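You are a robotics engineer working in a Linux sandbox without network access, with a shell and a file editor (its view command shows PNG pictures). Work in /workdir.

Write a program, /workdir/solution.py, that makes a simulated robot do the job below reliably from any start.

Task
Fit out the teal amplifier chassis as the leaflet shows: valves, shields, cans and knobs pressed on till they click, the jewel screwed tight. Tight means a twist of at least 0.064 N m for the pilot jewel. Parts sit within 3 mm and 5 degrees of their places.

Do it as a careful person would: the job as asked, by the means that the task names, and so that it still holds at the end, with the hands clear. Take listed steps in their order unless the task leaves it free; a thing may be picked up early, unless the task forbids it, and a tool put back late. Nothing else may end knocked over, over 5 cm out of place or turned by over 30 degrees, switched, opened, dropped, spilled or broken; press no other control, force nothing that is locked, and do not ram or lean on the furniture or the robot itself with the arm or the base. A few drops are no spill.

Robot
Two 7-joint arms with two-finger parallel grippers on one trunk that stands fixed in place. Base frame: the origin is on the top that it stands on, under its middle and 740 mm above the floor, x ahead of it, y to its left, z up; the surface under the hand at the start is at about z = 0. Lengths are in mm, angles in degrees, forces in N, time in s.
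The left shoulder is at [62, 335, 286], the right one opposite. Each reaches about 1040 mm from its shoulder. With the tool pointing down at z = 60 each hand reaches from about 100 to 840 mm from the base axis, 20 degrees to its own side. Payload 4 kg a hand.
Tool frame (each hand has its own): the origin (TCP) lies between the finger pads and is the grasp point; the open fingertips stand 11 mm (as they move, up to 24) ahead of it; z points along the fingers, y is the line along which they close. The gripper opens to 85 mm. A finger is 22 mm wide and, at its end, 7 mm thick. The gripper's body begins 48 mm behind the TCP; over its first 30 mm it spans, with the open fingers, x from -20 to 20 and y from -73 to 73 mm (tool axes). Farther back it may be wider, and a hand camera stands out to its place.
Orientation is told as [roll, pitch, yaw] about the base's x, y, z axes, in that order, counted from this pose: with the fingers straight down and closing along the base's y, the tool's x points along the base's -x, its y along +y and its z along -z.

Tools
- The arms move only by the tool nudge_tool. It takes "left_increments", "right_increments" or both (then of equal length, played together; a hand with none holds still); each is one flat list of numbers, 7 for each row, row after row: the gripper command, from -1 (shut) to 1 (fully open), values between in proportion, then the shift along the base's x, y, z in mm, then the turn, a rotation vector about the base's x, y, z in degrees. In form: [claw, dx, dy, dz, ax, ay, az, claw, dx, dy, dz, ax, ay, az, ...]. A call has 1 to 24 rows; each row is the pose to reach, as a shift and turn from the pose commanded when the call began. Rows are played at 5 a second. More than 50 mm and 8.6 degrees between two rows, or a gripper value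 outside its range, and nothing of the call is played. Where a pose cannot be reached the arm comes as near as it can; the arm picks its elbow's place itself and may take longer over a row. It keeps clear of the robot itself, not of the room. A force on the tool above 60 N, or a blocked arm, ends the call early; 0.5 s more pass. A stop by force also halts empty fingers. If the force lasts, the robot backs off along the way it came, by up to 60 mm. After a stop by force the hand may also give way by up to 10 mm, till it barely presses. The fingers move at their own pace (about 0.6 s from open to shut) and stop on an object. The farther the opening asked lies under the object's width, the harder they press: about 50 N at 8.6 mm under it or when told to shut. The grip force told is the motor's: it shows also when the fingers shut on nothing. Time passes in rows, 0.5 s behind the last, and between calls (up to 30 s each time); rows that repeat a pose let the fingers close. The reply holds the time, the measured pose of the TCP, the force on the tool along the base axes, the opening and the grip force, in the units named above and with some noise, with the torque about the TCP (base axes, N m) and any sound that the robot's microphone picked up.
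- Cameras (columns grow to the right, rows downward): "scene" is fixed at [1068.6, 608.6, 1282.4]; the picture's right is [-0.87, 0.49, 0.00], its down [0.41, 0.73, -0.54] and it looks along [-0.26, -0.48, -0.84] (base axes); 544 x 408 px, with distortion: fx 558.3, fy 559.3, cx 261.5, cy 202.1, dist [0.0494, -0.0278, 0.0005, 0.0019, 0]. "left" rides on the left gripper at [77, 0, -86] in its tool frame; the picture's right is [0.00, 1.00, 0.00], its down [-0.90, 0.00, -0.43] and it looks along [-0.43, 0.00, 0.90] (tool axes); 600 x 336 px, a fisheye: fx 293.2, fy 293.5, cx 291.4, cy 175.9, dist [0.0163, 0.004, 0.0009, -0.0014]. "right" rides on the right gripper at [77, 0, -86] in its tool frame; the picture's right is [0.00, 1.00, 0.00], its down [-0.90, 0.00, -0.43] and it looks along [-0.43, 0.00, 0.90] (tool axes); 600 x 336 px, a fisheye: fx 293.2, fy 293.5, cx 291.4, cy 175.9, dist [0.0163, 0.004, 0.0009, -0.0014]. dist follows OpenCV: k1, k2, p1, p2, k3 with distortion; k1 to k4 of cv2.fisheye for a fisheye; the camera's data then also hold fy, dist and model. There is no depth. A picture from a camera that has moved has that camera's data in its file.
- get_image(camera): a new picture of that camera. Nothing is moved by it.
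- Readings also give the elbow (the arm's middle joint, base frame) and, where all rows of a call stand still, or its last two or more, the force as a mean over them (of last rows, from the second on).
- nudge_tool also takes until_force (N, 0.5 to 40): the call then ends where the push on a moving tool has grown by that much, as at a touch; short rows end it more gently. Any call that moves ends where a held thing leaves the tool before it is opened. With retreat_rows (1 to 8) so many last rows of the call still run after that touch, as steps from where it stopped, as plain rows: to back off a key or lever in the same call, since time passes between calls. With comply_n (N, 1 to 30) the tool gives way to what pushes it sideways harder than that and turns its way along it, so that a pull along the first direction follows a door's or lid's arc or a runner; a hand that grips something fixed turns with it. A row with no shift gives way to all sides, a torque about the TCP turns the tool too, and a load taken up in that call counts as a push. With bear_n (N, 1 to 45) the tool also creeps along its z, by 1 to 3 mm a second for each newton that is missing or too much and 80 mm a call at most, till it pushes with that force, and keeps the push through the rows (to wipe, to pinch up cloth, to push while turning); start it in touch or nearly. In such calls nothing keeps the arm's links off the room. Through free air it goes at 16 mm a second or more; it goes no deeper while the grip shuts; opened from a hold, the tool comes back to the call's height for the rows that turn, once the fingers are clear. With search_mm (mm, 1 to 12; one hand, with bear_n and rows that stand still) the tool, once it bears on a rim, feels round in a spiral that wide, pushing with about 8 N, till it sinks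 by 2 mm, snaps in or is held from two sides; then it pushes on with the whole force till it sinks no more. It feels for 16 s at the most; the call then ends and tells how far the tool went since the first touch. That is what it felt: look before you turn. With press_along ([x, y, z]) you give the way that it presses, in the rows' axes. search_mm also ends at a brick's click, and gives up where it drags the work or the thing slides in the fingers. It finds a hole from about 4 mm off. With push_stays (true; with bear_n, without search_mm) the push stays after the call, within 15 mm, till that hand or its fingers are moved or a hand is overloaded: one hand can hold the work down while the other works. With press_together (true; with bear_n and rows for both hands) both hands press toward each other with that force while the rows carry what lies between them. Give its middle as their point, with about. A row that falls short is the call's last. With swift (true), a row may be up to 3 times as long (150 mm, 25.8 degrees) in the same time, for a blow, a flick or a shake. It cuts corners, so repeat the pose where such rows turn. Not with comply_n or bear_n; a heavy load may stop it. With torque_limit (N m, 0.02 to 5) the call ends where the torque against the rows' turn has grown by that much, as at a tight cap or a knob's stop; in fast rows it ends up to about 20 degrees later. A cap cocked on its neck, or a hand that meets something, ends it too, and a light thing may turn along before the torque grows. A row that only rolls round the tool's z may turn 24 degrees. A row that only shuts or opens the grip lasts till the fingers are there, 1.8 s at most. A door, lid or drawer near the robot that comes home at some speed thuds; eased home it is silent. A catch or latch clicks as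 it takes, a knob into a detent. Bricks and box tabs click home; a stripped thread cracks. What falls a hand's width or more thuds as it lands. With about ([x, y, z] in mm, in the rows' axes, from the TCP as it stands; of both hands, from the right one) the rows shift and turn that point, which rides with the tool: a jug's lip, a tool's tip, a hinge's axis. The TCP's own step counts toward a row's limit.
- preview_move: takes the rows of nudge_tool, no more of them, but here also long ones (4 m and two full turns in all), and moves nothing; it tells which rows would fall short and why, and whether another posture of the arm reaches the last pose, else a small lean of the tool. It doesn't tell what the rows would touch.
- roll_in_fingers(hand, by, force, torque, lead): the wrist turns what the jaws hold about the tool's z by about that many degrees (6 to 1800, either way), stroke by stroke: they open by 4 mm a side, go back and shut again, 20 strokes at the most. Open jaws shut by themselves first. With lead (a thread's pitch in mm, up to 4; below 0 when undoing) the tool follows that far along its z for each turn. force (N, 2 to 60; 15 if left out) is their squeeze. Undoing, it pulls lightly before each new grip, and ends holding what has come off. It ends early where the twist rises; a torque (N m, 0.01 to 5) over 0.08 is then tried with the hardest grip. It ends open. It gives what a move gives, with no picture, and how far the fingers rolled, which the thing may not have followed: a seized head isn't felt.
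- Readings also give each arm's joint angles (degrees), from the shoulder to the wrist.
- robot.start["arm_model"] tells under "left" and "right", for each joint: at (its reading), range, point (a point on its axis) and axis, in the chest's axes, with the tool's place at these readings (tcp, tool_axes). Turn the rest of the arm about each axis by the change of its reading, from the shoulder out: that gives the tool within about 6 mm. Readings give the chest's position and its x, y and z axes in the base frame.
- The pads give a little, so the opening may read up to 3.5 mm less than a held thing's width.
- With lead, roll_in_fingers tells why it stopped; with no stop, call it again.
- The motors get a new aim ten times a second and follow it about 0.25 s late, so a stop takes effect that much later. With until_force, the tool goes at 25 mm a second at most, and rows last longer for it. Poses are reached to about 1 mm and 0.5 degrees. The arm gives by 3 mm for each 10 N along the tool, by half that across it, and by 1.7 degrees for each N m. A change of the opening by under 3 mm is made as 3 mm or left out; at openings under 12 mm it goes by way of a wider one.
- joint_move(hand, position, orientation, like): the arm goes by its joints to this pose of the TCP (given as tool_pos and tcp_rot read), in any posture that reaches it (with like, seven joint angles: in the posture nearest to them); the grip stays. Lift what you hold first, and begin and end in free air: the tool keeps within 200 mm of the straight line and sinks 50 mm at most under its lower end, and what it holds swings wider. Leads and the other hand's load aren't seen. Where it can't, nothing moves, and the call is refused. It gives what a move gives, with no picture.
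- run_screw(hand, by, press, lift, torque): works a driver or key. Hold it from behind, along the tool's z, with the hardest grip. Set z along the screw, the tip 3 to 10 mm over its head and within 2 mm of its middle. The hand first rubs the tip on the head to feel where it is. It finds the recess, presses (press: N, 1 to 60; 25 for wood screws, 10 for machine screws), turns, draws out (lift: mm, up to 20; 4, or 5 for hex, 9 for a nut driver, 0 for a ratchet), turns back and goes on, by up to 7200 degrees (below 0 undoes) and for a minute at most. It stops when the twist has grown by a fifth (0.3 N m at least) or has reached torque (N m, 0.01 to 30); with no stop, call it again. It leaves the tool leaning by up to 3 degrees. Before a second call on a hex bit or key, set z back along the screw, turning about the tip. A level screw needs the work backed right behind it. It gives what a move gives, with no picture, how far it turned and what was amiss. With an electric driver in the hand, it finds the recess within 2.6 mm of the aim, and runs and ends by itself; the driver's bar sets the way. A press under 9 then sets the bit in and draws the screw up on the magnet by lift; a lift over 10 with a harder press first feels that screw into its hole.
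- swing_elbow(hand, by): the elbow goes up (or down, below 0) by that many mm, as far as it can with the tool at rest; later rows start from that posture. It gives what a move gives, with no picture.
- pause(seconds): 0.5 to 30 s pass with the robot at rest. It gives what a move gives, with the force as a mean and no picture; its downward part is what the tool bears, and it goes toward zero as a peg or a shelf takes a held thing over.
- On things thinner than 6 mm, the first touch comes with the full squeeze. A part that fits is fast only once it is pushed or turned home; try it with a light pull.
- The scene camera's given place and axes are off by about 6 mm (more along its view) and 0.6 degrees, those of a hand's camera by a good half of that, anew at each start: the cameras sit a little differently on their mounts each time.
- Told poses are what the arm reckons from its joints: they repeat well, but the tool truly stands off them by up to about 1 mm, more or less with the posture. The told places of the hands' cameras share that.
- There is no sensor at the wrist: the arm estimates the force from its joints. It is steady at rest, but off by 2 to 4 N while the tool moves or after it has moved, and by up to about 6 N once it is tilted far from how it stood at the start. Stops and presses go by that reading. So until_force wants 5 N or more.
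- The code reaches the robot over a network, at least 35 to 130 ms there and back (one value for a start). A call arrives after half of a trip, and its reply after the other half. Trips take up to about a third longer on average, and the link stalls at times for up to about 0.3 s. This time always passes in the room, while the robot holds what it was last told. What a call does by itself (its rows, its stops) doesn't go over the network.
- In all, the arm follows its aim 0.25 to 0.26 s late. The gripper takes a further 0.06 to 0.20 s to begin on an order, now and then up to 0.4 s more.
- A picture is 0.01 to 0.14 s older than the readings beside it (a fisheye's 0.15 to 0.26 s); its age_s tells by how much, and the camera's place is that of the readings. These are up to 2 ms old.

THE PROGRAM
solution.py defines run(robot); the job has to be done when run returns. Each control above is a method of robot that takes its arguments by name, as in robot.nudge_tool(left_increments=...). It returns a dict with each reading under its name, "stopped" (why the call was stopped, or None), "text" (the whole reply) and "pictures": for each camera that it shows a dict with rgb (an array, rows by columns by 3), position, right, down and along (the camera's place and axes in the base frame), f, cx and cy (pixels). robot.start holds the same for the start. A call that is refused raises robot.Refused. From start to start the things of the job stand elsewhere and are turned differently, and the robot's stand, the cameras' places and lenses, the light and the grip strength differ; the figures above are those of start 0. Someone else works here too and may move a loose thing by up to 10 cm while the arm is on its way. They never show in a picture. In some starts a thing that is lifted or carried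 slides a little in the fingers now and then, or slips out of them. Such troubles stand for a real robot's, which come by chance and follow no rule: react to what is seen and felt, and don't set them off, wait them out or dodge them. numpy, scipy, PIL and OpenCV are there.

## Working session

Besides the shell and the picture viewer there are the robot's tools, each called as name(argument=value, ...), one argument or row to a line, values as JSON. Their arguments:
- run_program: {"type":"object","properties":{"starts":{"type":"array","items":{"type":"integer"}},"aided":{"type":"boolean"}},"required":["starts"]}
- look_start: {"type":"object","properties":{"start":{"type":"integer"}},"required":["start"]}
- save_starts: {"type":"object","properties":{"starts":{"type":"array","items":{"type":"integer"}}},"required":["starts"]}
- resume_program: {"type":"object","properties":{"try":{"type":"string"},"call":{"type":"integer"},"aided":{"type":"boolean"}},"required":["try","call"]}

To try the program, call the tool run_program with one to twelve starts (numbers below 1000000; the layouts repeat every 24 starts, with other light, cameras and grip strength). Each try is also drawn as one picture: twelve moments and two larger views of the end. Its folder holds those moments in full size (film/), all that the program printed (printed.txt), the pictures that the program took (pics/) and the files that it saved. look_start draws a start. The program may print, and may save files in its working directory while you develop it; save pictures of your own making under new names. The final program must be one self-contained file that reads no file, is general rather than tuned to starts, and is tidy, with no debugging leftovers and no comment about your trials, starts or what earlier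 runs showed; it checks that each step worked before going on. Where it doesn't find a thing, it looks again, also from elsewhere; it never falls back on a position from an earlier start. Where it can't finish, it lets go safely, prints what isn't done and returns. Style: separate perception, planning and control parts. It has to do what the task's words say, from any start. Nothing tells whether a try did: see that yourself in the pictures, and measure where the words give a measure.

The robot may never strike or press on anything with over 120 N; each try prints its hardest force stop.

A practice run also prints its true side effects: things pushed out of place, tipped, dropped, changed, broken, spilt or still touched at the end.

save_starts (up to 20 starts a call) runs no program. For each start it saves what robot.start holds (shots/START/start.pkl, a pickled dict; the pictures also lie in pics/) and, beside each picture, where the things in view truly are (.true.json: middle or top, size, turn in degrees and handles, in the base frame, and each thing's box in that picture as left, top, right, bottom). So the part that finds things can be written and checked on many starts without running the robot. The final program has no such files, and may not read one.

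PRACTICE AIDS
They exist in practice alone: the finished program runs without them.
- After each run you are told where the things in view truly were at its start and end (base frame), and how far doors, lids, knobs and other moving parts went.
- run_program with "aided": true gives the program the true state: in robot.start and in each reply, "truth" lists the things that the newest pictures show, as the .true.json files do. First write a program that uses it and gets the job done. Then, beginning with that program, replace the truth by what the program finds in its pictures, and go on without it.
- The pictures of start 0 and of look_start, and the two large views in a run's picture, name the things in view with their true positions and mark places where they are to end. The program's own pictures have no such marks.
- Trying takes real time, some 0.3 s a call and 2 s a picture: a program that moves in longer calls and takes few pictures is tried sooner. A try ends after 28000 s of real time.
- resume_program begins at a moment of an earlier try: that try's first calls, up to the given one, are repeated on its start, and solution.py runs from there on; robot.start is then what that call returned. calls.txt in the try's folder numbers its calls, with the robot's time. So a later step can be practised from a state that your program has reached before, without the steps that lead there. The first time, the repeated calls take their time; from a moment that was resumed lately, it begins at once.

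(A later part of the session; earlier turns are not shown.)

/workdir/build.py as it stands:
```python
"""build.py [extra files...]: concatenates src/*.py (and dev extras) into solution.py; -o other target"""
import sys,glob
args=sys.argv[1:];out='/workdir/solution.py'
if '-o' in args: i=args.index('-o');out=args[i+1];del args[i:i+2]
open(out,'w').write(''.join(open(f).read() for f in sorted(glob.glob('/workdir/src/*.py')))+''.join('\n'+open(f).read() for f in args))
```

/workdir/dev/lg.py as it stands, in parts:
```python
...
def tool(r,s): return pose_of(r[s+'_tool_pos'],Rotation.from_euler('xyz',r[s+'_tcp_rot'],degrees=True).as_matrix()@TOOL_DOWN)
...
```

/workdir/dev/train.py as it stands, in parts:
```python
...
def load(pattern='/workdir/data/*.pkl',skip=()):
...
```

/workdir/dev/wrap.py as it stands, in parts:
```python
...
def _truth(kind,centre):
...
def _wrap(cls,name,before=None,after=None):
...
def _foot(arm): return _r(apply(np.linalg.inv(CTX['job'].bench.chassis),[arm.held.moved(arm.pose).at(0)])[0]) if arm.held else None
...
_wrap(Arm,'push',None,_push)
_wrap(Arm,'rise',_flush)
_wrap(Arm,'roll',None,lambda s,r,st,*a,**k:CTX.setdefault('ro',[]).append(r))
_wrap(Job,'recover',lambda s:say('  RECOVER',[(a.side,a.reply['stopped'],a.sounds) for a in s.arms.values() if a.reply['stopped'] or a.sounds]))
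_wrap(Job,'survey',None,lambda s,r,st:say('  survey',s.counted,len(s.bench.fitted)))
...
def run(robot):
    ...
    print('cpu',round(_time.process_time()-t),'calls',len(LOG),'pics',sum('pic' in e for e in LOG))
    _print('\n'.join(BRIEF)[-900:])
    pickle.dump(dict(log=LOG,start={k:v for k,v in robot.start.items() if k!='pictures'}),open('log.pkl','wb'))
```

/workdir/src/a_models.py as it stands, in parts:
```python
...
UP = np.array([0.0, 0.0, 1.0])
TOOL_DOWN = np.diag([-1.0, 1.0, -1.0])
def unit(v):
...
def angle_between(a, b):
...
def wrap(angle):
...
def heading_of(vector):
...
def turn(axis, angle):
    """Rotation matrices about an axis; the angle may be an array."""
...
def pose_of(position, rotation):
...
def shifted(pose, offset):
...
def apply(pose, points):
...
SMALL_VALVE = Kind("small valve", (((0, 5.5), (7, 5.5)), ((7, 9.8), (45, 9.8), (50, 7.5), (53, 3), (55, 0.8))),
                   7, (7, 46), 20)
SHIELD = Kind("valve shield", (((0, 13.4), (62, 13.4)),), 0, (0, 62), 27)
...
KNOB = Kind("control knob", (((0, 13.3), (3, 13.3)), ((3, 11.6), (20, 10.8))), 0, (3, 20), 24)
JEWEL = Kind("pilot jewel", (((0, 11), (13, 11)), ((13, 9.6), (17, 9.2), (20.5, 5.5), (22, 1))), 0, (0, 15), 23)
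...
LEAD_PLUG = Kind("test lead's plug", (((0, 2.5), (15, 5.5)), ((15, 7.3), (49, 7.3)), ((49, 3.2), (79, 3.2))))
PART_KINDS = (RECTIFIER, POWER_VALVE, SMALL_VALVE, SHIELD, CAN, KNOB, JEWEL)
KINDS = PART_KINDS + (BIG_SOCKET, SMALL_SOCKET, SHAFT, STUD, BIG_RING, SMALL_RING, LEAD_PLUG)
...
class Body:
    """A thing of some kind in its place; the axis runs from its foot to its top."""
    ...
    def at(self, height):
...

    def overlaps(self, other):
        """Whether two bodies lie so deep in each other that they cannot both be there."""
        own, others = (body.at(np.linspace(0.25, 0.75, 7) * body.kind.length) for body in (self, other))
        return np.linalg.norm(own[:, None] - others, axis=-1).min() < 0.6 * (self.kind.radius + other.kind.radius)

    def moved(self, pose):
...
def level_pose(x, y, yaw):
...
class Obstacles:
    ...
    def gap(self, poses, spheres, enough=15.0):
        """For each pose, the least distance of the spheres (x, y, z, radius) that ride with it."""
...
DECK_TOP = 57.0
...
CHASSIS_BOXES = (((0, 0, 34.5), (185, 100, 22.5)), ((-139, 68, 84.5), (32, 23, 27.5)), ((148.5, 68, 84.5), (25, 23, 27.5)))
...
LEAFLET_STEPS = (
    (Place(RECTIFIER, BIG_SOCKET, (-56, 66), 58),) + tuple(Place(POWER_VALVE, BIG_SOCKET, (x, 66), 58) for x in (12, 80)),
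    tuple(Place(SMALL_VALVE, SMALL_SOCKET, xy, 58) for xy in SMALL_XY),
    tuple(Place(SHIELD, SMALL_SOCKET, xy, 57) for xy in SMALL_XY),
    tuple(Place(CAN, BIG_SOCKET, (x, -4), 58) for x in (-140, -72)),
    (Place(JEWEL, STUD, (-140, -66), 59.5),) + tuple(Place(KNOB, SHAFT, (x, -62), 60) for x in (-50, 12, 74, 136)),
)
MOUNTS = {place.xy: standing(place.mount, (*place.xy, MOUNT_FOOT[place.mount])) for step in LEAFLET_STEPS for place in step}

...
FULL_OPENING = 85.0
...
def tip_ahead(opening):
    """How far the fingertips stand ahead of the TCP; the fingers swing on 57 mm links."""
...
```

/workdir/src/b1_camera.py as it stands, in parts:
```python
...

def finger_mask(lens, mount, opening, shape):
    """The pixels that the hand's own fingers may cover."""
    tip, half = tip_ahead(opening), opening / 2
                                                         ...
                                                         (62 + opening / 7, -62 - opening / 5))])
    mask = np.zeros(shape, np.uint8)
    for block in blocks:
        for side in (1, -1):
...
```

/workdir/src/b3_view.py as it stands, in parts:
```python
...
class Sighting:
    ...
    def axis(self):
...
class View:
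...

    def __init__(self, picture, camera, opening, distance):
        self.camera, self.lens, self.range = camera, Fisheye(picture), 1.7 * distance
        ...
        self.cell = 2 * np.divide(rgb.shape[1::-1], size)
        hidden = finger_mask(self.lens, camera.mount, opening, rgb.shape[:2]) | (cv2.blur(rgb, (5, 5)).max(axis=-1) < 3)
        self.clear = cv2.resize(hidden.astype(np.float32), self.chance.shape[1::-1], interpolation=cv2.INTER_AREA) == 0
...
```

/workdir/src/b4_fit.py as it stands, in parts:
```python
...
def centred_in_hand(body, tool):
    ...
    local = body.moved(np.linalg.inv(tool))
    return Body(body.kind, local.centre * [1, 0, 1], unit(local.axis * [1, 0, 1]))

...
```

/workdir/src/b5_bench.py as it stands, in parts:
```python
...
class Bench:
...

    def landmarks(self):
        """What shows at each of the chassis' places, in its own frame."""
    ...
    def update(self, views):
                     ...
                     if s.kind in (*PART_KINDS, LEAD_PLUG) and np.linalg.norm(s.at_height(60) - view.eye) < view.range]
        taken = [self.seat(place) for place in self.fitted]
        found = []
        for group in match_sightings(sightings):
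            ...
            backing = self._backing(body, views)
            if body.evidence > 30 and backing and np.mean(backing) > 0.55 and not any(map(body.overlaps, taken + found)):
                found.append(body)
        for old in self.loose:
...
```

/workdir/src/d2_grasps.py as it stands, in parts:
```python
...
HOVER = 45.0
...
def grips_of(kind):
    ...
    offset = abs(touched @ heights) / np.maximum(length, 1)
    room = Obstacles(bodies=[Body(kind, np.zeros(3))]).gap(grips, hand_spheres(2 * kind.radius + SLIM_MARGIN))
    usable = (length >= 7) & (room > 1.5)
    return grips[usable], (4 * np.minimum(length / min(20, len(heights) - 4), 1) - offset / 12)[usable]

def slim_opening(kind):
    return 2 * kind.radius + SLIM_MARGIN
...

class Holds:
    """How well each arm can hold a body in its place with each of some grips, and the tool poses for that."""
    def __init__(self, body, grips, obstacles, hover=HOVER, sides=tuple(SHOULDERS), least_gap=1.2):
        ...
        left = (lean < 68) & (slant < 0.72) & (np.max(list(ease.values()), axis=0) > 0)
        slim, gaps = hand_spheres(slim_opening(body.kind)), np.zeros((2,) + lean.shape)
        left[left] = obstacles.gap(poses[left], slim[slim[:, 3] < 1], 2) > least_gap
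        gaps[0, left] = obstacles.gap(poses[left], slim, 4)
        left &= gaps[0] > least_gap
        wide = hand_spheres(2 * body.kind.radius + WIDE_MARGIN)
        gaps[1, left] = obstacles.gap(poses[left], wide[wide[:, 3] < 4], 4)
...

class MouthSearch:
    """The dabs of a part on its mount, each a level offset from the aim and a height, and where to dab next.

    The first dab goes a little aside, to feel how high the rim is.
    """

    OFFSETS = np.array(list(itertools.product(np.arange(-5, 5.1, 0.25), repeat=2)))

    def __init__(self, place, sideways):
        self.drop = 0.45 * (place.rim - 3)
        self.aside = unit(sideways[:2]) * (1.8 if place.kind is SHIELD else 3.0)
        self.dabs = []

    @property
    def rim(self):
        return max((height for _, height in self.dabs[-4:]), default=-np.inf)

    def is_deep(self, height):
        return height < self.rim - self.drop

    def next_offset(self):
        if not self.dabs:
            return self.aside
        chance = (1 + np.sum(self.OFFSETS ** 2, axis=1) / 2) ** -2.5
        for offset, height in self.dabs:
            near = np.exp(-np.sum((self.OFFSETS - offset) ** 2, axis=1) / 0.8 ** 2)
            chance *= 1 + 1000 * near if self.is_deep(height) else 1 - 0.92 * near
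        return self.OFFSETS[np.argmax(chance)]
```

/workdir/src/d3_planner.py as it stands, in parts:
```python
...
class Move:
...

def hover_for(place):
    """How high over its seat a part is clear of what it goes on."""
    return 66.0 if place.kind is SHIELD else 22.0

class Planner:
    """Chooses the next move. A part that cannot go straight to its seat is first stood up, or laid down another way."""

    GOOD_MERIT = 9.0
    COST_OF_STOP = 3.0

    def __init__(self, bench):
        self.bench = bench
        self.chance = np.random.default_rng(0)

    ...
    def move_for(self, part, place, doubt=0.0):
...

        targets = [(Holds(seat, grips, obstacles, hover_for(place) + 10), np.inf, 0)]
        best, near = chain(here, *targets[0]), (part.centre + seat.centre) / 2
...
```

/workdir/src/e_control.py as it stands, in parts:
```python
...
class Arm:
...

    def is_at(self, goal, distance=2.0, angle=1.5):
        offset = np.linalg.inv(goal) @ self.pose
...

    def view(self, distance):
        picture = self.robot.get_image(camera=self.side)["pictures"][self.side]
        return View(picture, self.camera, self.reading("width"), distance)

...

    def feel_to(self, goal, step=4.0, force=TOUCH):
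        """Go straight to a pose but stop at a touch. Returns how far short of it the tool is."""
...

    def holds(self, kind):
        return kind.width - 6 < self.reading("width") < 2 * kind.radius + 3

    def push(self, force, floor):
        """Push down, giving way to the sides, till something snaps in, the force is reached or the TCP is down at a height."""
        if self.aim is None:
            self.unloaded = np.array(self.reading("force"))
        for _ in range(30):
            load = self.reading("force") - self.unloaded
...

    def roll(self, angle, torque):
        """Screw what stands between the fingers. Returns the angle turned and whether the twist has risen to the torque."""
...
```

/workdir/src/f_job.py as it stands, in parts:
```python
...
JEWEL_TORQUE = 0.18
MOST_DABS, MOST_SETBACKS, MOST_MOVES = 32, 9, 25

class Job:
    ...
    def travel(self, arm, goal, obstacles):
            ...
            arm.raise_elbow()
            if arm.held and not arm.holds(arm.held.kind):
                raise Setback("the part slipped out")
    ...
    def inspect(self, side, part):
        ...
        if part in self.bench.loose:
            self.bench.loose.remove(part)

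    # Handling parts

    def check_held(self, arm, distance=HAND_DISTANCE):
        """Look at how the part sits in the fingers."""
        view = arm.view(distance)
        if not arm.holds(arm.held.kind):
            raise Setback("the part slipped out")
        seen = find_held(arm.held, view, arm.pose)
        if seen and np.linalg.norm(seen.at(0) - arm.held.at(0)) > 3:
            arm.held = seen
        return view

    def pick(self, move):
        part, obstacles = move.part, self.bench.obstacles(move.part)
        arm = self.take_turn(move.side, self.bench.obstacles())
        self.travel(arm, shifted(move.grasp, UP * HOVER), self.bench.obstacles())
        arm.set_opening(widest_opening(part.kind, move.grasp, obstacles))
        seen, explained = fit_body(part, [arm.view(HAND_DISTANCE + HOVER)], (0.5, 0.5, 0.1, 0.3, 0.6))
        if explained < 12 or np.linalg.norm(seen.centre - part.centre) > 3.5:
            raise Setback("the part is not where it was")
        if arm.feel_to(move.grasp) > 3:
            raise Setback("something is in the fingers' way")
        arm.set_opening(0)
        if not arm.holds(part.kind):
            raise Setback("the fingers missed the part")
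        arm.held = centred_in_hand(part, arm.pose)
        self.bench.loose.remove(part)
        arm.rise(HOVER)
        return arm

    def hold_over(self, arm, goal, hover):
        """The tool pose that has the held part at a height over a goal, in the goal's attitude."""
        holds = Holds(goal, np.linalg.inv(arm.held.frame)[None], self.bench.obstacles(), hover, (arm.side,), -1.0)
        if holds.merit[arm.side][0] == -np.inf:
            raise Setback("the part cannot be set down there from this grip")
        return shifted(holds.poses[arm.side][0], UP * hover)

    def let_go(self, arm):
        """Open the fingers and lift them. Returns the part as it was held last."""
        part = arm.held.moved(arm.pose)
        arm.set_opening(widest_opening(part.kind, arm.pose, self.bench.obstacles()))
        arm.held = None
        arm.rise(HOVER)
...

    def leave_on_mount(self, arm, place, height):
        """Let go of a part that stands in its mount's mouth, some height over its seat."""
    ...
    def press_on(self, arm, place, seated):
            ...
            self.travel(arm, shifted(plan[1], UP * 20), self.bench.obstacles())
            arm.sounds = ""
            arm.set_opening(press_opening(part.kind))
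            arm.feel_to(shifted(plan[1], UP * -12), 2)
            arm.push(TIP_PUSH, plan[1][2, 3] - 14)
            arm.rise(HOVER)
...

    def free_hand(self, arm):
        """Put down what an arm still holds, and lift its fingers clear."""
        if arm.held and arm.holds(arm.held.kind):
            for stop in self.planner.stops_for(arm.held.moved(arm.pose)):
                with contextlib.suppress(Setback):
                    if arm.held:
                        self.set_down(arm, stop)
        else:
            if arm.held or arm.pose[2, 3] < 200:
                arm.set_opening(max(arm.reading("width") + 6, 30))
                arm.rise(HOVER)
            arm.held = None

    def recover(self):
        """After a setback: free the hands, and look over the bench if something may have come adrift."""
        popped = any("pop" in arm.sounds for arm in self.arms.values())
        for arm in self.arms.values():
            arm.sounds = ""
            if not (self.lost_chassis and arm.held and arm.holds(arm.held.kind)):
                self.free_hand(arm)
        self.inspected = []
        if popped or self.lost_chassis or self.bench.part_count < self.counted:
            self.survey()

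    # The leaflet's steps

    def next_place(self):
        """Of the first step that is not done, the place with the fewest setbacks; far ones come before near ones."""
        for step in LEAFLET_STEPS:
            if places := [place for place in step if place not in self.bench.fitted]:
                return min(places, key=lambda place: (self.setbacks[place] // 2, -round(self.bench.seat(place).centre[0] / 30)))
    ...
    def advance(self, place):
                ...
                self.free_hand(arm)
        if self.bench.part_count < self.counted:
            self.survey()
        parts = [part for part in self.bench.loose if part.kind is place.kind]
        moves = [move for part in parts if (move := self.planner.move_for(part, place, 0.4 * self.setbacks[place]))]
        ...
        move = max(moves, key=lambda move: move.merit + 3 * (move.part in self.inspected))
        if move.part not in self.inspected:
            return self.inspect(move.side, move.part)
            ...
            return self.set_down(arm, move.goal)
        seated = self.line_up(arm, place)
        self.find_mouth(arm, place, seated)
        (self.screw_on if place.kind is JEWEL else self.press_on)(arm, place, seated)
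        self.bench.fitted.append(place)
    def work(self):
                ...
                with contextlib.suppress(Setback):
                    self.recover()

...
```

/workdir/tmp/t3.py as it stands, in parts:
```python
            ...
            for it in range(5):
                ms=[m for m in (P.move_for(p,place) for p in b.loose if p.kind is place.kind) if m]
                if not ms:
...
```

```bash
cd /workdir && cp -r src tmp/src_bak1 && python3 - <<'E'
import re
def sub(f,a,b,n=1):
    s=open('src/'+f).read();assert s.count(a)>=1,(f,a);assert n!=1 or s.count(a)==1,(f,a,s.count(a));open('src/'+f,'w').write(s.replace(a,b))
sub('a_models.py','''    def overlaps(self, other):
        """Whether two bodies lie so deep in each other that they cannot both be there."""
''','''    def span(self, direction):
        """The body's extent along its axis or across it, whichever is nearer to a direction."""
        return self.kind.length if abs(self.axis @ direction) > 0.7 else 2 * self.kind.radius

    def overlaps(self, other):
        """Whether two bodies lie so deep in each other that they cannot both be there."""
''')
sub('b1_camera.py','''def finger_mask(lens, mount, opening, shape):
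    """The pixels that the hand's own fingers may cover."""''','''def finger_mask(lens, mount, opening, shape, load=None):
    """The pixels that the hand's own fingers may cover, and a load between them (in the tool's frame)."""''')
sub('b1_camera.py','''    mask = np.zeros(shape, np.uint8)
''','''    if load:
        corners = np.array(list(itertools.product((-1, 1), repeat=3)))
        blocks += (apply(load.frame, corners * np.add([load.kind.radius, load.kind.radius, load.kind.length / 2], 4)),)
    mask = np.zeros(shape, np.uint8)
''')
sub('b3_view.py','def __init__(self, picture, camera, opening, distance):','def __init__(self, picture, camera, opening, distance, load=None):')
sub('b3_view.py','finger_mask(self.lens, camera.mount, opening, rgb.shape[:2]) |','finger_mask(self.lens, camera.mount, opening, rgb.shape[:2], load) |')
sub('b4_fit.py','''    return Body(body.kind, local.centre * [1, 0, 1], unit(local.axis * [1, 0, 1]))''','''    return Body(body.kind, local.centre * [1, 0, 1], unit(local.axis * ([0, 1, 0] if abs(local.axis[1]) > 0.7 else [1, 0, 1])))''')
sub('d2_grasps.py','''hand_spheres(2 * kind.radius + SLIM_MARGIN))
    usable''','''hand_spheres(2 * kind.radius + SLIM_MARGIN))
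    usable''')
s=open('src/d2_grasps.py').read()
a=s.index('def slim_opening');b=s.index('class Holds')
s=s[:a]+'''def end_grips_of(kind):
    """Tool poses in a part's frame that hold it by its two ends, and how firm each hold is."""
    flip, past = np.array(list(itertools.product((-90, 90), (3, 5, 8)))).T
    rotations = turn([1, 0, 0], flip)
    return pose_of(-rotations[:, :, 2] * (tip_ahead(kind.length) - past)[:, None], rotations), past / 4


def widest_opening(part, pose, obstacles):
    """The widest useful opening for which the hand is about as clear as it can be."""
    openings = np.minimum(part.span(pose[:3, 1]) + np.linspace(WIDE_MARGIN + 6, SLIM_MARGIN, 7), FULL_OPENING)
    gaps = np.array([obstacles.gap(pose, hand_spheres(opening), 4) for opening in openings])
    return openings[np.argmax(gaps > gaps.max() - 0.8)]


'''+s[b:]
s=s.replace('''        slim, gaps = hand_spheres(slim_opening(body.kind)), np.zeros((2,) + lean.shape)
''','''        span = body.span(poses[0, 0, :3, 1])
        slim, gaps = hand_spheres(span + SLIM_MARGIN), np.zeros((2,) + lean.shape)
''').replace("wide = hand_spheres(2 * body.kind.radius + WIDE_MARGIN)","wide = hand_spheres(span + WIDE_MARGIN)")
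a=s.index('class MouthSearch')
s=s[:a]+'''class MouthSearch:
    """The dabs of a part's foot on its mount, and where to dab next. Heights are counted from the seat.

    A plug's socket draws it in from some way off, but lets it sink only a little before the catch. So a plug that
    lies low and does not click is dabbed aside once, to feel how high the rim is.
    """

    OFFSETS = np.array(list(itertools.product(np.arange(-6, 6.1, 0.25), repeat=2)))

    def __init__(self, place):
        self.place, self.dabs = place, []
        self.reach = 1.7 if place.kind.plug else 0.8

    @property
    def rim(self):
        felt = max((height for _, _, height in self.dabs[-4:]), default=-np.inf)
        if self.place.kind.plug and len(self.dabs) > 1:
            return min(felt, self.place.rim + 4)
        return np.clip(felt, self.place.rim, self.place.rim + 4)

    def is_low(self, height):
        return height < self.rim - 1.8

    def is_in(self, height):
        if self.place.kind.plug:
            return len(self.dabs) > 1 and height < self.rim - 0.45 * (self.place.rim - 3)
        return height < self.rim - 0.45 * self.place.rim

    def next_spot(self, aim, sideways):
        if len(self.dabs) == 1 and self.is_low(self.dabs[0][2]):
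            return aim + 4.5 * unit(sideways)
        spots, chance = aim + self.OFFSETS, (1 + np.sum(self.OFFSETS ** 2, axis=1) / 2) ** -2.5
        for tried, ended, height in self.dabs:
            near = [np.exp(-np.sum((spots - spot) ** 2, axis=1) / self.reach ** 2) for spot in (tried, ended)]
            chance *= 1 + 1e4 * near[1] ** 8 if self.is_in(height) else 1 - 0.95 * np.maximum(*near)
        return spots[np.argmax(chance)]
'''
open('src/d2_grasps.py','w').write(s)

s=open('src/d3_planner.py').read()
s=s.replace('''def hover_for(place):
    """How high over its seat a part is clear of what it goes on."""
    return 66.0 if place.kind is SHIELD else 22.0''','''def hover_for(kind):
    """How high over its seat a part is clear of what it goes on."""
    return 66.0 if kind is SHIELD else 22.0''').replace('hover_for(place) + 10','hover_for(place.kind) + 10')
s=s.replace('''        self.bench = bench
        self.chance''','''        self.bench, self.balked = bench, []
        self.chance''')
s=s.replace('''    """Chooses the next move. A part that cannot go straight to its seat is first stood up, or laid down another way."""''','''    """Chooses the next move. A part that cannot go straight to its seat is first stood up, or laid down another way.

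    `balked` holds the points where a grasp has failed.
    """''')
s+='''
    def move_aside(self, part, grips, firmness):
        """The best move that takes a part, with one of some grips, to a roomy place on the board, or None."""
        obstacles = self.bench.obstacles(part)
        here = Holds(part, grips, obstacles)
        links = [(*here.link(Holds(stop, grips, obstacles), firmness), stop) for stop in self.stops_for(part)]
        merit, side, grip, stop = max(links, key=lambda link: link[0], default=(-np.inf, None, None, None))
        return Move(merit / 10, side, part, here.poses[side][grip], stop, False) if merit > -np.inf else None

    def move_of(self, part, place, doubt):
        """A move toward the place, or aside for a part of another kind. One that is hemmed in is taken by its ends."""
        failures = sum(np.linalg.norm(point - part.centre) < 15 for point in self.balked)
        ways = [lambda: self.move_for(part, place, doubt) if part.kind is place.kind else self.move_aside(part, *grips_of(part.kind))]
        if part.kind.length + WIDE_MARGIN < FULL_OPENING:
            ways.insert(failures % 3 != 2, lambda: self.move_aside(part, *end_grips_of(part.kind)))
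        return next(filter(None, (way() for way in ways)), None)

    def next_move(self, place, doubt, favoured):
        """The next move toward filling a place, or None. Parts astray on the deck come first, parts in the way last."""
        parts = [body for body in self.bench.loose if body.kind in PART_KINDS]
        wanted = [part for part in parts if part.kind is place.kind]
        astray = [part for part in parts if self.bench.is_over_deck(part.centre)]
        in_the_way = [part for part in parts if part not in wanted
                      and any(np.linalg.norm(part.centre - other.centre) < 40 + (part.kind.length + other.kind.length) / 2
                              for other in wanted)]
        for group in (astray, wanted, in_the_way):
            if moves := [move for part in group if (move := self.move_of(part, place, doubt))]:
                return max(moves, key=lambda move: move.merit + 3 * (move.part in favoured))
        return None
'''
open('src/d3_planner.py','w').write(s)
sub('b5_bench.py','''    def landmarks(self):''','''    def is_over_deck(self, point):
        local = apply(np.linalg.inv(self.chassis), [point])[0]
        return local[2] > DECK_TOP and np.all(abs(local[:2]) < CHASSIS_BOXES[0][1][:2])

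    def landmarks(self):''')
sub('b5_bench.py','''            if body.evidence > 30 and backing and np.mean(backing) > 0.55 and not any(map(body.overlaps, taken + found)):
''','''            rivals = [other for other in taken if (body.kind, other.kind) != (SHIELD, SMALL_VALVE)] + found
            if body.evidence > 30 and backing and np.mean(backing) > 0.55 and not any(map(body.overlaps, rivals)):
''')
sub('b5_bench.py','''        taken = [self.seat(place) for place in self.fitted]
''','''        taken = [body.moved(self.chassis) for body in self.landmarks() if body.kind in PART_KINDS]
''')

sub('e_control.py','''    def view(self, distance):
        picture = self.robot.get_image(camera=self.side)["pictures"][self.side]
        return View(picture, self.camera, self.reading("width"), distance)''','''    def view(self, distance, with_held=False):
        picture = self.robot.get_image(camera=self.side)["pictures"][self.side]
        return View(picture, self.camera, self.reading("width"), distance, None if with_held else self.held)''')
sub('e_control.py','''    def holds(self, kind):
        return kind.width - 6 < self.reading("width") < 2 * kind.radius + 3

    def push(self, force, floor):
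        """Push down, giving way to the sides, till something snaps in, the force is reached or the TCP is down at a height."""
        if self.aim is None:
            self.unloaded = np.array(self.reading("force"))
''','''    def tare(self):
        """Take the present force as that of the free tool, and forget what was heard."""
        self.unloaded, self.sounds = np.array(self.reading("force")), ""

    def push(self, force, floor):
        """Push down, giving way to the sides, till something snaps in, the force is reached or the TCP is down at a height."""
''')
sub('e_control.py','''    def is_at(self, goal''','''    @property
    def is_holding(self):
        """Whether the fingers are as far apart as the held part needs."""
        if self.held is None:
            return False
        slack = self.reading("width") - self.held.span([0, 1, 0])
        return self.held.kind.width - 2 * self.held.kind.radius - 6 < slack < 3

    def is_at(self, goal''')
sub('e_control.py','''    def roll(self, angle, torque):''','''    def feel_round(self, radius, force):
        """Rub the held part on what it touches, in a spiral, till it sinks in."""
        self.play([self.pose if self.aim is None else self.aim] * 5, bear_n=force, search_mm=radius, press_along=[0, 0, -1])

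    def roll(self, angle, torque):''')

s=open('src/f_job.py').read()
s=s.replace('arm.held and not arm.holds(arm.held.kind)','arm.held and not arm.is_holding')
a=s.index('    def check_held(');b=s.index('    def leave_on_mount(')
s=s[:a]+'''    def check_held(self, arm, distance=HAND_DISTANCE):
        """Look at how the part sits in the fingers."""
        view = arm.view(distance, with_held=True)
        if not arm.is_holding:
            raise Setback("the part slipped out")
        seen = find_held(arm.held, view, arm.pose)
        if seen and np.linalg.norm(seen.at(0) - arm.held.at(0)) > 3:
            arm.held = seen
        return view

    def pick(self, move):
        part, arm = move.part, self.take_turn(move.side, self.bench.obstacles())
        arm.set_opening(widest_opening(part, move.grasp, self.bench.obstacles(part)))
        self.travel(arm, shifted(move.grasp, UP * HOVER), self.bench.obstacles())
        seen, explained = fit_body(part, [arm.view(HAND_DISTANCE + HOVER)], (0.5, 0.5, 0.1, 0.3, 0.6))
        self.planner.balked.append(part.centre)
        if explained < 12 or np.linalg.norm(seen.centre - part.centre) > 3.5:
            raise Setback("the part is not where it was")
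        if arm.feel_to(move.grasp) > 3:
            raise Setback("something is in the fingers' way")
        arm.set_opening(0)
        arm.held = centred_in_hand(part, arm.pose)
        if not arm.is_holding:
            raise Setback("the fingers missed the part")
        self.planner.balked.pop()
        self.bench.loose.remove(part)
        arm.rise(max(HOVER, hover_for(part.kind)))
        return arm

    def hold_over(self, arm, goal, hover):
        """The tool pose that has the held part at a height over a goal, in the goal's attitude."""
        holds = Holds(goal, np.linalg.inv(arm.held.frame)[None], self.bench.obstacles(), hover, (arm.side,), -1.0)
        if holds.merit[arm.side][0] == -np.inf:
            raise Setback("the part cannot be set down there from this grip")
        return shifted(holds.poses[arm.side][0], UP * hover)

    def let_go(self, arm):
        """Open the fingers and lift them. Returns the part as it was held last."""
        part = arm.held.moved(arm.pose)
        arm.set_opening(widest_opening(part, arm.pose, self.bench.obstacles()))
        arm.held = None
        arm.rise(HOVER)
        return part

    def set_down(self, arm, goal):
        self.travel(arm, self.hold_over(arm, goal, 25), self.bench.obstacles())
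        self.check_held(arm)
        target = tool_for(arm.held, goal, arm.pose)
        arm.follow([glide(arm.pose, shifted(target, UP * 10))])
        arm.feel_to(shifted(target, UP * -6), 1.5)
        self.bench.loose.append(Body(goal.kind, self.let_go(arm).centre, goal.axis, 1.0))

    def line_up(self, arm, place):
        """Bring the held part over its place, looking from high above and from close by. Returns the seated tool pose."""
        hover = hover_for(place.kind)
        for rise, distance in ((100 - hover, HAND_DISTANCE + 30), (0, HAND_DISTANCE)):
            goal = shifted(self.hold_over(arm, self.bench.seat(place), hover), UP * rise)
            self.travel(arm, within_reach(arm.side, goal, 715) if rise else goal, self.bench.obstacles())
            if not self.bench.refit_chassis(self.check_held(arm, distance)):
                self.lost_chassis = True
                raise Setback("the chassis is not where it was")
        return tool_for(arm.held, self.bench.seat(place), arm.pose)

    def dab(self, arm, search, seated):
        """Set the held part on its mount at the search's next spot. Whether it has gone in; if not, it is lifted again."""
        place, seat = search.place, self.bench.seat(search.place).at(0)
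        spot = search.next_spot(seat[:2], seated[:2, 1])
        if arm.feel_to(shifted(seated, (*(spot - seat[:2]), max(search.rim, place.rim) + 4))) > 5:
            raise Setback("something is in the part's way")
        arm.tare()
        arm.push(DAB_FORCE, seated[2, 3] - 5)
        height = arm.held.moved(arm.pose).at(0)[2] - seat[2]
        if place.kind.plug and search.is_low(height):
            arm.push(DAB_FORCE + 12, seated[2, 3] - 5)
        elif place.kind in (KNOB, JEWEL) and not search.is_in(height):
            arm.feel_round(4, 12)
            height = arm.held.moved(arm.pose).at(0)[2] - seat[2]
        search.dabs.append((spot, arm.held.moved(arm.pose).at(0)[:2], height))
        if "snap" in arm.sounds or height > -5 and search.is_in(height):
            return True
        arm.lift_off(max(search.rim, place.rim) + 4 - height)
        if "pop" in arm.sounds or not arm.is_holding or height <= -5:
            arm.rise(hover_for(place.kind))
            raise Setback("the part has come adrift")
        return False

    def find_mouth(self, arm, place):
        """Dab the held part on its mount till it sinks in, and look again now and then. Returns the seated tool pose."""
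        search = foot = None
        for _ in range(DAB_ROUNDS):
            seated = self.line_up(arm, place)
            if search is None or np.linalg.norm(arm.held.at(0) - foot) > 2:
                search, foot = MouthSearch(place), arm.held.at(0)
            for _ in range(2 if place.kind in (KNOB, JEWEL) else DABS_A_ROUND):
                if self.dab(arm, search, seated):
                    return seated
            arm.rise(hover_for(place.kind))
        raise Setback("the part did not find the mouth of its mount")

'''+s[b:]
s=s.replace('MOST_DABS, MOST_SETBACKS, MOST_MOVES = 32, 9, 25','DAB_ROUNDS, DABS_A_ROUND, MOST_SETBACKS, MOST_MOVES = 3, 8, 9, 25')
s=s.replace('''            arm.sounds = ""
            arm.set_opening(press_opening(part.kind))
''','''            arm.set_opening(press_opening(part.kind))
            arm.tare()
''')
a=s.index('    def free_hand(');b=s.index("    # The leaflet's steps")
s=s[:a]+'''    def free_hand(self, arm):
        """Put down what an arm still holds, at the worst right below it, and lift the fingers clear."""
        for stop in self.planner.stops_for(arm.held.moved(arm.pose)) if arm.is_holding else ():
            with contextlib.suppress(Setback):
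                if arm.is_holding:
                    self.set_down(arm, stop)
        if arm.is_holding:
            arm.feel_to(shifted(arm.pose, -UP * arm.pose[2, 3]))
            self.bench.loose.append(self.let_go(arm))
        elif arm.held or arm.pose[2, 3] < 200:
            arm.set_opening(max(arm.reading("width") + 6, 30))
            arm.held = None
            arm.rise(HOVER)

    def recover(self, place):
        """After a setback: free the hands, and look over the bench if something may have come adrift."""
        popped = any("pop" in arm.sounds for arm in self.arms.values())
        if popped:
            self.bench.fitted = [other for other in self.bench.fitted if other.xy != place.xy]
        for arm in self.arms.values():
            arm.sounds = ""
            if self.lost_chassis and arm.is_holding:
                arm.rise(100)
            else:
                self.free_hand(arm)
        self.inspected = []
        if popped or self.lost_chassis:
            self.survey()

'''+s[b:]
a=s.index('        if self.bench.part_count < self.counted:\n            self.survey()\n        parts');b=s.index('        if move.part not in self.inspected')
s=s[:a]+'''        if self.bench.part_count < min(self.counted, PART_COUNT):
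            self.survey()
        move = self.planner.next_move(place, 0.4 * self.setbacks[place], self.inspected)
        if move is None:
            self.survey()
            raise Setback("no part is at hand")
'''+s[b:]
s=s.replace('''        seated = self.line_up(arm, place)
        self.find_mouth(arm, place, seated)
''','''        seated = self.find_mouth(arm, place)
''').replace('self.recover()','self.recover(place)')
s=s.replace('''        self.bench.loose.remove(part)
        arm.rise(max(HOVER, hover_for(part.kind)))
''','''        self.bench.loose.remove(part)
        arm.rise(max(HOVER, hover_for(part.kind)))
        arm.sounds = ""
''')
open('src/f_job.py','w').write(s)
sub('a_models.py','MOUNTS = {place.xy','PART_COUNT = sum(map(len, LEAFLET_STEPS))\nMOUNTS = {place.xy')
sub('e_control.py','''    def feel_to(self''','''    def lift_off(self, height):
        """Take the push off and lift the tool straight up by a small height."""
        here = self.pose if self.aim is None else self.aim
        self.play([shifted(here, UP * (self.pose[2, 3] - here[2, 3] + height))] * 2)

    def feel_to(self''')
E
cat > dev/aid.py <<'E'
# ---- dev: truth corrects the perceived parts, and extra pictures are taken ----
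import os
_SCENE=pickle.load(open('/workdir/tmp/scenes.pkl','rb'))[int(os.getcwd().split('start')[-1])%24]
_upd=Bench.update;_rng=np.random.default_rng(int(os.getcwd().split('start')[-1]))
def _update(s,views):
    old=list(s.loose);found=_upd(s,views);T=LOG[-1]['r']['truth'][1:];job=CTX['job']
    held=[a.held.moved(a.pose).centre for a in job.arms.values() if a.is_holding]
    s.loose=[b for b in s.loose if b.kind is LEAD_PLUG or (b.kind is JEWEL and not any(p.kind is JEWEL for p in s.fitted) and not any(np.linalg.norm(b.centre-t['centre'])<18 for t in T)) or any(t['name']==b.kind.name and np.linalg.norm(b.centre-t['centre'])<14 for t in T)]
    J=[b for b in s.loose if b.kind is JEWEL];J0=[b for b in old if b.kind is JEWEL] or [Body(JEWEL,np.array(p,float),a,1.) for n,p,a,_ in _SCENE if n==JEWEL.name]
    if len(J)>1: k=min(J,key=lambda b:np.linalg.norm(b.centre-J0[0].centre));s.loose=[b for b in s.loose if b is k or b not in J]
    for t in T:
        kind=[k for k in KINDS if k.name==t['name']][0];c=np.array(t['centre'])
        near=[b for b in s.loose if np.linalg.norm(b.centre-c)<14 and b.kind is kind];same=[b for b in near+old if b.kind is kind and np.linalg.norm(b.centre-c)<25]
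        if any(p.kind is kind and np.linalg.norm(s.seat(p).centre-c)<8 for p in s.fitted) or any(np.linalg.norm(h-c)<12 for h in held):
            s.loose=[q for q in s.loose if q not in near];continue
        good=[b for b in near if np.linalg.norm(b.centre-c)<2.5 and abs(b.tilt-t['tilt'])<4]
        if good: b=good[0]
        else:
            A=[np.array([np.cos(h)*np.sin(k),np.sin(h)*np.sin(k),np.cos(k)]) for k in[np.radians(t['tilt'])] for h in (np.radians([t['yaw']+90,t['yaw']-90]) if abs(t['tilt']-90)<5 or not same else [np.radians(heading_of(same[0].axis))])]
            b=Body(kind,c,max(A,key=lambda a:a@same[0].axis) if same else A[0],1.,50)
        s.loose=[q for q in s.loose if q not in near]+[b];found.append(b)
        if kind is SHIELD:
            k0=[a for n,p,a,_ in _SCENE if n==kind.name and np.linalg.norm(p-c)<5] or [q.axis for q in old if q.kind is kind and np.linalg.norm(q.centre-c)<25]
            if k0 and k0[0]@b.axis<0: b.axis=-b.axis
    return [b for b in found if b in s.loose and np.any([np.linalg.norm(b.centre-v.eye)<v.range for v in views])]
Bench.update=_update
Bench.check_fitted=lambda s,v:None
def _chassis_truth(s):
    t=LOG[-1]['r']['truth'][0];return level_pose(*t['centre'][:2],t['yaw'])
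_loc=Bench.locate
def _locate(s,views):
    old=s.chassis;ok=_loc(s,views)
    if old is not None and CTX.get('known'):
        t=_chassis_truth(s);s.chassis=old if np.linalg.norm(t[:3,3]-old[:3,3])<4 else s.chassis if np.linalg.norm(t[:3,3]-s.chassis[:3,3])<4 else t
    return ok
Bench.locate=_locate
Bench.refit_chassis=lambda s,v:np.linalg.norm(_chassis_truth(s)[:3,3]-s.chassis[:3,3])<6
_wrap(Job,'get_to_know_bench',None,lambda s,r,st:CTX.update(known=True))
_fh2=find_held
def find_held(old,view,tool):
    _fh2(old,view,tool);t=_truth(old.kind,old.moved(tool).centre)
    if not t: return None
    c=apply(np.linalg.inv(tool),[t['centre']])[0]*[1,0,1];a=old.axis
    if abs(old.moved(tool).tilt-t['tilt'])>3.5 and abs(a[1])<.7:
        a=min((turn([0,1,0],k)@a for k in range(-40,41)),key=lambda q:abs(angle_between(tool[:3,:3]@q,UP)-t['tilt'])+.02*np.linalg.norm(old.centre-old.axis*(old.axis@(old.centre-[0,0,12]))+q*(old.axis@(old.centre-[0,0,12]))-c)*20)
    return Body(old.kind,c,a)
_fb=fit_body
def fit_body(body,views,spread=(6,6,6,20,20),**o):
    r=_fb(body,views,spread,**o)
    if spread[0]==.5:
        t=_truth(body.kind,body.centre)
        if t: return (body,50) if np.linalg.norm(body.centre-t['centre'])<4 else (body,0)
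    return r
_wrap(Job,'pick',None,lambda s,arm,st,m:arm.view(140,True))
_nm=Planner.next_move
Planner.next_move=lambda s,place,doubt,fav:_nm(s,place,doubt+.25,fav)
def _extra(s,r,st,place):
    n=len(s.bench.fitted)
    if n>CTX.get('n',0):
        CTX['n']=n
        if n in CTX.setdefault('circ',(_rng.integers(4,6),6,_rng.integers(7,9),_rng.integers(10,13),14)):
            side=_rng.choice(['left','right']);ob=s.bench.obstacles()
            W=[(apply(s.bench.chassis,[(_rng.uniform(-120,120),_rng.uniform(-40,40),70)])[0],turn(UP,_rng.uniform(0,360))@unit([_rng.uniform(.2,1),0,1]),pose_of(np.zeros(3),turn(UP,y)@TOOL_DOWN)) for y in np.sort(_rng.uniform(55,305,5))]
            arm=s.take_turn(side,ob);s.look(arm,W[:3],195,ob);s.look(arm,W[3:],_rng.uniform(260,385),ob)
_wrap(Job,'advance',None,_extra)
def _far(s,r,st,arm,goal):
    if goal.tilt<1: s.look(arm,[(goal.centre,turn(UP,_rng.uniform(0,360))@unit([_rng.uniform(0,.8),0,1]),None)],_rng.uniform(250,385),s.bench.obstacles())
_wrap(Job,'set_down',None,_far)
E
python3 - <<'E'
s=open('/workdir/dev/wrap.py').read()
s=s.replace("_wrap(Job,'recover',lambda s:","_wrap(Job,'recover',lambda s,p:")
s=s.replace("_wrap(Arm,'rise',_flush)","_wrap(Arm,'rise',_flush)\n_wrap(Arm,'feel_round',None,lambda s,r,st,*a:CTX.setdefault('td',[]).append(f\"spiral{_foot(s)}\".replace(' ','')))")
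s=s.replace("_print('\\n'.join(BRIEF)[-900:])","_print('\\n'.join(BRIEF)[-500:])")
open('/workdir/dev/wrap.py','w').write(s)
s=open('/workdir/tmp/t3.py').read()
s=s.replace("ms=[m for m in (P.move_for(p,place) for p in b.loose if p.kind is place.kind) if m]","ms=[m for m in [P.next_move(place,0,[])] if m]")
open('/workdir/tmp/t3.py','w').write(s)
E
grep -n "holds(\|slim_opening\|hover_for(place)" src/*.py; cd tmp && python3 t3.py 2 5 6 12 21 | cut -c1-600
```

```text
[536, 498, 558, 548, 553, 504, 480]
2 12 rec:r34/60(4) pow:l46/45(11) pow:r14/105(7)Ll30/60(11) sma:l45/45(9) sma:l45/45(9) sma:FAIL[([675.0, 452.0, 10.0], 90)] val:l30/60(8) val:r15/105(6)Ll30/60(11) val:l15/105(5)Ll30/60(11) cap:l34/60(6) cap:r15/90(5)Ll60/30(11) pil:l30/30(10) con:l15/15(13) con:l0/0(13) con:r15/15(13) con:r48/45(4)Ul0/0(13)
5 11 rec:r47/60(7)Ur15/15(13) pow:r30/30(12) pow:r14/105(6)Ll30/60(9) sma:l30/60(9) sma:l0/90(5)Ll30/60(9) sma:FAIL[([642.0, 407.0, 10.0], 90)] val:r45/45(9) val:l0/90(7)Ll30/60(11) val:l33/60(4) cap:r1/90(7)Ll30/60(11) cap:r46/45(5) pil:r0/0(11) con:l0/0(13) con:l15/15(13) con:r0/0(12) con:r15/15(11)
6 10 rec:l31/60(9) pow:l0/0(13) pow:r46/45(7) sma:l45/45(9) sma:r45/45(7) sma:l0/90(1)Ll15/75(5)Ll30/60(9) val:r30/60(10) val:l15/90(5)Ll60/30(11) val:r15/105(4)Ll30/60(11) cap:r31/60(7) cap:r47/30(9)Ur0/0(13) pil:r15/15(10) con:r15/15(13) con:r15/15(13) con:l0/0(13) con:l0/0(13)
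12 11 rec:r31/60(9) pow:l0/0(13) pow:r46/45(10) sma:l30/60(9) sma:l30/60(6) sma:r29/60(4)Ul0/0(13) val:r30/60(9) val:r15/105(5)Ll30/60(9) val:l30/60(7) cap:r42/60(7) cap:r46/60(7)Ur0/0(13) pil:r0/90(1)Lr0/90(5)Ll60/30(8) con:r0/0(13) con:l0/0(13) con:l0/0(13) con:r4/15(10)Ur15/15(13)
21 11 rec:r46/45(10) pow:l0/0(13) pow:r15/90(3)Lr45/45(11) sma:l30/60(9) sma:l30/60(9) sma:l30/60(9) val:r39/60(6)Ur0/0(13) val:l47/60(5)Ul0/0(13) val:l35/60(4)Ul0/0(13) cap:r31/60(10) cap:r30/90(1)Lr33/60(4) pil:r0/0(13) con:r0/0(13) con:l15/15(13) con:l15/15(13) con:r9/45(7)Ur15/15(13)
```

```bash
cd /workdir && python3 - <<'E'
s=open('src/d2_grasps.py').read()
a=s.index('    flip, past = ');b=s.index('def widest_opening')
s=s[:a]+'''    flip, past, beside = np.array(list(itertools.product((-90, 90), (3, 5, 8), (-7, -4, 0, 4, 7)))).T
    rotations = turn([1, 0, 0], flip)
    positions = rotations[:, :, 0] * beside[:, None] - rotations[:, :, 2] * (tip_ahead(kind.length) - past)[:, None]
    return pose_of(positions, rotations), past / 4 - abs(beside) / 5


'''+s[b:]
open('src/d2_grasps.py','w').write(s)
E
cd tmp && python3 t3.py 2 5 | cut -c1-300; cd .. && python3 build.py dev/wrap.py dev/aid.py && python3 -m pyflakes solution.py 2>&1 | head; (nohup top -b -d 60 -n 60 -w 150 > tmp/top.txt 2>&1 &)
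```

```text
[536, 498, 558, 548, 553, 504, 480]
2 13 rec:r34/60(4) pow:l46/45(11) pow:r14/105(7)Ll30/60(11) sma:l45/45(9) sma:l45/45(9) sma:l0/90(1)Ll0/90(5)Ll30/60(9) val:l30/60(8) val:r15/105(6)Ll30/60(11) val:l15/105(5)Ll30/60(11) cap:l34/60(6) cap:r15/90(5)Ll60/30(11) pil:l30/30(10) con:l15/15(13) con:l0/0(13) con:r15/15(13) con:r48/45(4)Ul0/
5 12 rec:r47/60(7)Ur15/15(13) pow:r30/30(12) pow:r14/105(6)Ll30/60(9) sma:l30/60(9) sma:l0/90(5)Ll30/60(9) sma:l0/90(1)Ll15/75(5)Ll30/60(9) val:r45/45(9) val:l0/90(7)Ll30/60(11) val:l33/60(4) cap:r1/90(7)Ll30/60(11) cap:r46/45(5) pil:r0/0(11) con:l0/0(13) con:l15/15(13) con:r0/0(12) con:r15/15(11)
python3.13: No module named pyflakes
```

run_program(
  starts=[26,29],
  aided=true,
)

```text
start 26: the program ran to its end; ended at 1489 s after 819 calls; force stops 0; side effects: none; picture: runs/026_start26/film.png
truly, at the start (base frame, mm): valve amplifier chassis middle [687.0, 79.0, 62.0], turned 178.0 degrees; small valve middle [542.0, 396.0, 22.0], turned 145.0 degrees; small valve middle [675.0, 452.0, 10.0], turned -96.0 degrees; small valve middle [604.0, 259.0, 22.0], turned 40.0 degrees; valve shield middle [796.0, 428.0, 25.0], turned 83.0 degrees; valve shield middle [546.0, 496.0, 13.0], turned 145.0 degrees; valve shield middle [500.0, -288.0, 13.0], turned -147.0 degrees; power valve middle [755.0, -368.0, 18.0], turned -91.0 degrees; power valve middle [553.0, 262.0, 30.0], turned -29.0 degrees; rectifier valve middle [474.0, -108.0, 16.0], turned -37.0 degrees; capacitor can middle [807.0, -255.0, 28.0], turned 139.0 degrees; capacitor can middle [643.0, -235.0, 28.0], turned 109.0 degrees; control knob middle [543.0, -345.0, 12.0], turned -172.0 degrees; control knob middle [798.0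, -133.0, 22.0], turned 47.0 degrees; control knob middle [670.0, 299.0, 22.0], turned 74.0 degrees; control knob middle [676.0, 350.0, 22.0], turned -77.0 degrees
truly, at the end (base frame, mm): valve amplifier chassis middle [688.0, 78.0, 62.0], turned 178.0 degrees; valve shield middle [626.0, 78.0, 88.0], turned 57.0 degrees; valve shield middle [688.0, 76.0, 88.0], turned 72.0 degrees; valve shield middle [564.0, 80.0, 88.0], turned -50.0 degrees; power valve middle [606.0, 15.0, 105.0], turned -140.0 degrees; power valve middle [674.0, 13.0, 105.0], turned -142.0 degrees; rectifier valve middle [742.0, 11.0, 98.0], turned -64.0 degrees; capacitor can middle [795.0, -224.0, 28.0], turned -153.0 degrees; capacitor can middle [828.0, 79.0, 88.0], turned 131.0 degrees; control knob middle [718.0, -284.0, 24.0], turned 91.0 degrees; control knob middle [799.0, -133.0, 22.0], turned 47.0 degrees; control knob middle [671.0, 298.0, 22.0], turned 74.0 degrees; control knob middle [677.0, 350.0, 22.0], turned -77.0 degrees; pilot jewel middle [680.0, -142.0, 23.0], turned 155.0 degrees; red patch plug middle [833.0, -381.0, 7.0], turned -44.0 degrees; red patch plug middle [833.0, -409.0, 7.0], turned 33.0 degrees
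    if moves := [move for part in group if (move := self.move_of(part, place, doubt))]:
                                                    ~~~~~~~~~~~~^^^^^^^^^^^^^^^^^^^^
  File "solution.py", line 1174, in move_of
    ways.insert(failures % 3 != 2, lambda: self.move_aside(part, *end_grips_of(part.kind)))
    ~~~~~~~~~~~^^^^^^^^^^^^^^^^^^^^^^^^^^^^^^^^^^^^^^^^^^^^^^^^^^^^^^^^^^^^^^^^^^^^^^^^^^^^
TypeError: 'numpy.bool' object cannot be interpreted as an integer

[819] cpu 89 calls 819 pics 190

start 29: the program ran to its end; ended at 774 s after 386 calls; force stops 0; side effects: none; picture: runs/026_start29/film.png
truly, at the start (base frame, mm): valve amplifier chassis middle [602.0, -9.0, 62.0], turned -88.0 degrees; small valve middle [713.0, 413.0, 10.0], turned -98.0 degrees; small valve middle [642.0, 407.0, 10.0], turned 101.0 degrees; small valve middle [519.0, 380.0, 22.0], turned -120.0 degrees; valve shield middle [526.0, 218.0, 25.0], turned -111.0 degrees; valve shield middle [721.0, 252.0, 25.0], turned -116.0 degrees; valve shield middle [446.0, -377.0, 13.0], turned 72.0 degrees; power valve middle [367.0, -232.0, 18.0], turned 145.0 degrees; power valve middle [525.0, 270.0, 60.0], turned -90.0 degrees; rectifier valve middle [540.0, -390.0, 23.0], turned -120.0 degrees; capacitor can middle [568.0, -309.0, 28.0], turned 135.0 degrees; capacitor can middle [736.0, -304.0, 28.0], turned 141.0 degrees; control knob middle [715.0, -398.0, 10.0], turned 6.0 degrees; control knob middle [819.0, -335.0, 10.0], turned 174.0 degrees; control knob middle [565.0, 339.0, 22.0], turned -43.0 degrees; control knob middle [749.0, 319.0, 22.0], turned -126.0 degrees
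truly, at the end (base frame, mm): valve amplifier chassis middle [602.0, -9.0, 62.0], turned -88.0 degrees; small valve middle [766.0, 154.0, 22.0], turned -150.0 degrees; small valve middle [642.0, 407.0, 10.0], turned 101.0 degrees; small valve middle [604.0, -9.0, 86.0], turned 116.0 degrees; valve shield middle [527.0, 218.0, 25.0], turned -111.0 degrees; valve shield middle [721.0, 252.0, 25.0], turned -116.0 degrees; valve shield middle [446.0, -377.0, 13.0], turned 72.0 degrees; power valve middle [671.0, -87.0, 105.0], turned -131.0 degrees; power valve middle [668.0, -19.0, 105.0], turned -56.0 degrees; rectifier valve middle [666.0, 49.0, 98.0], turned -100.0 degrees; capacitor can middle [567.0, -308.0, 28.0], turned 140.0 degrees; capacitor can middle [736.0, -305.0, 28.0], turned 141.0 degrees; control knob middle [715.0, -398.0, 10.0], turned 6.0 degrees; control knob middle [819.0, -335.0, 10.0], turned 174.0 degrees; control knob middle [565.0, 339.0, 22.0], turned -43.0 degrees; control knob middle [749.0, 319.0, 22.0], turned -126.0 degrees
    if moves := [move for part in group if (move := self.move_of(part, place, doubt))]:
                                                    ~~~~~~~~~~~~^^^^^^^^^^^^^^^^^^^^
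  File "solution.py", line 1174, in move_of
    ways.insert(failures % 3 != 2, lambda: self.move_aside(part, *end_grips_of(part.kind)))
    ~~~~~~~~~~~^^^^^^^^^^^^^^^^^^^^^^^^^^^^^^^^^^^^^^^^^^^^^^^^^^^^^^^^^^^^^^^^^^^^^^^^^^^^
TypeError: 'numpy.bool' object cannot be interpreted as an integer

[386] cpu 58 calls 386 pics 115
```

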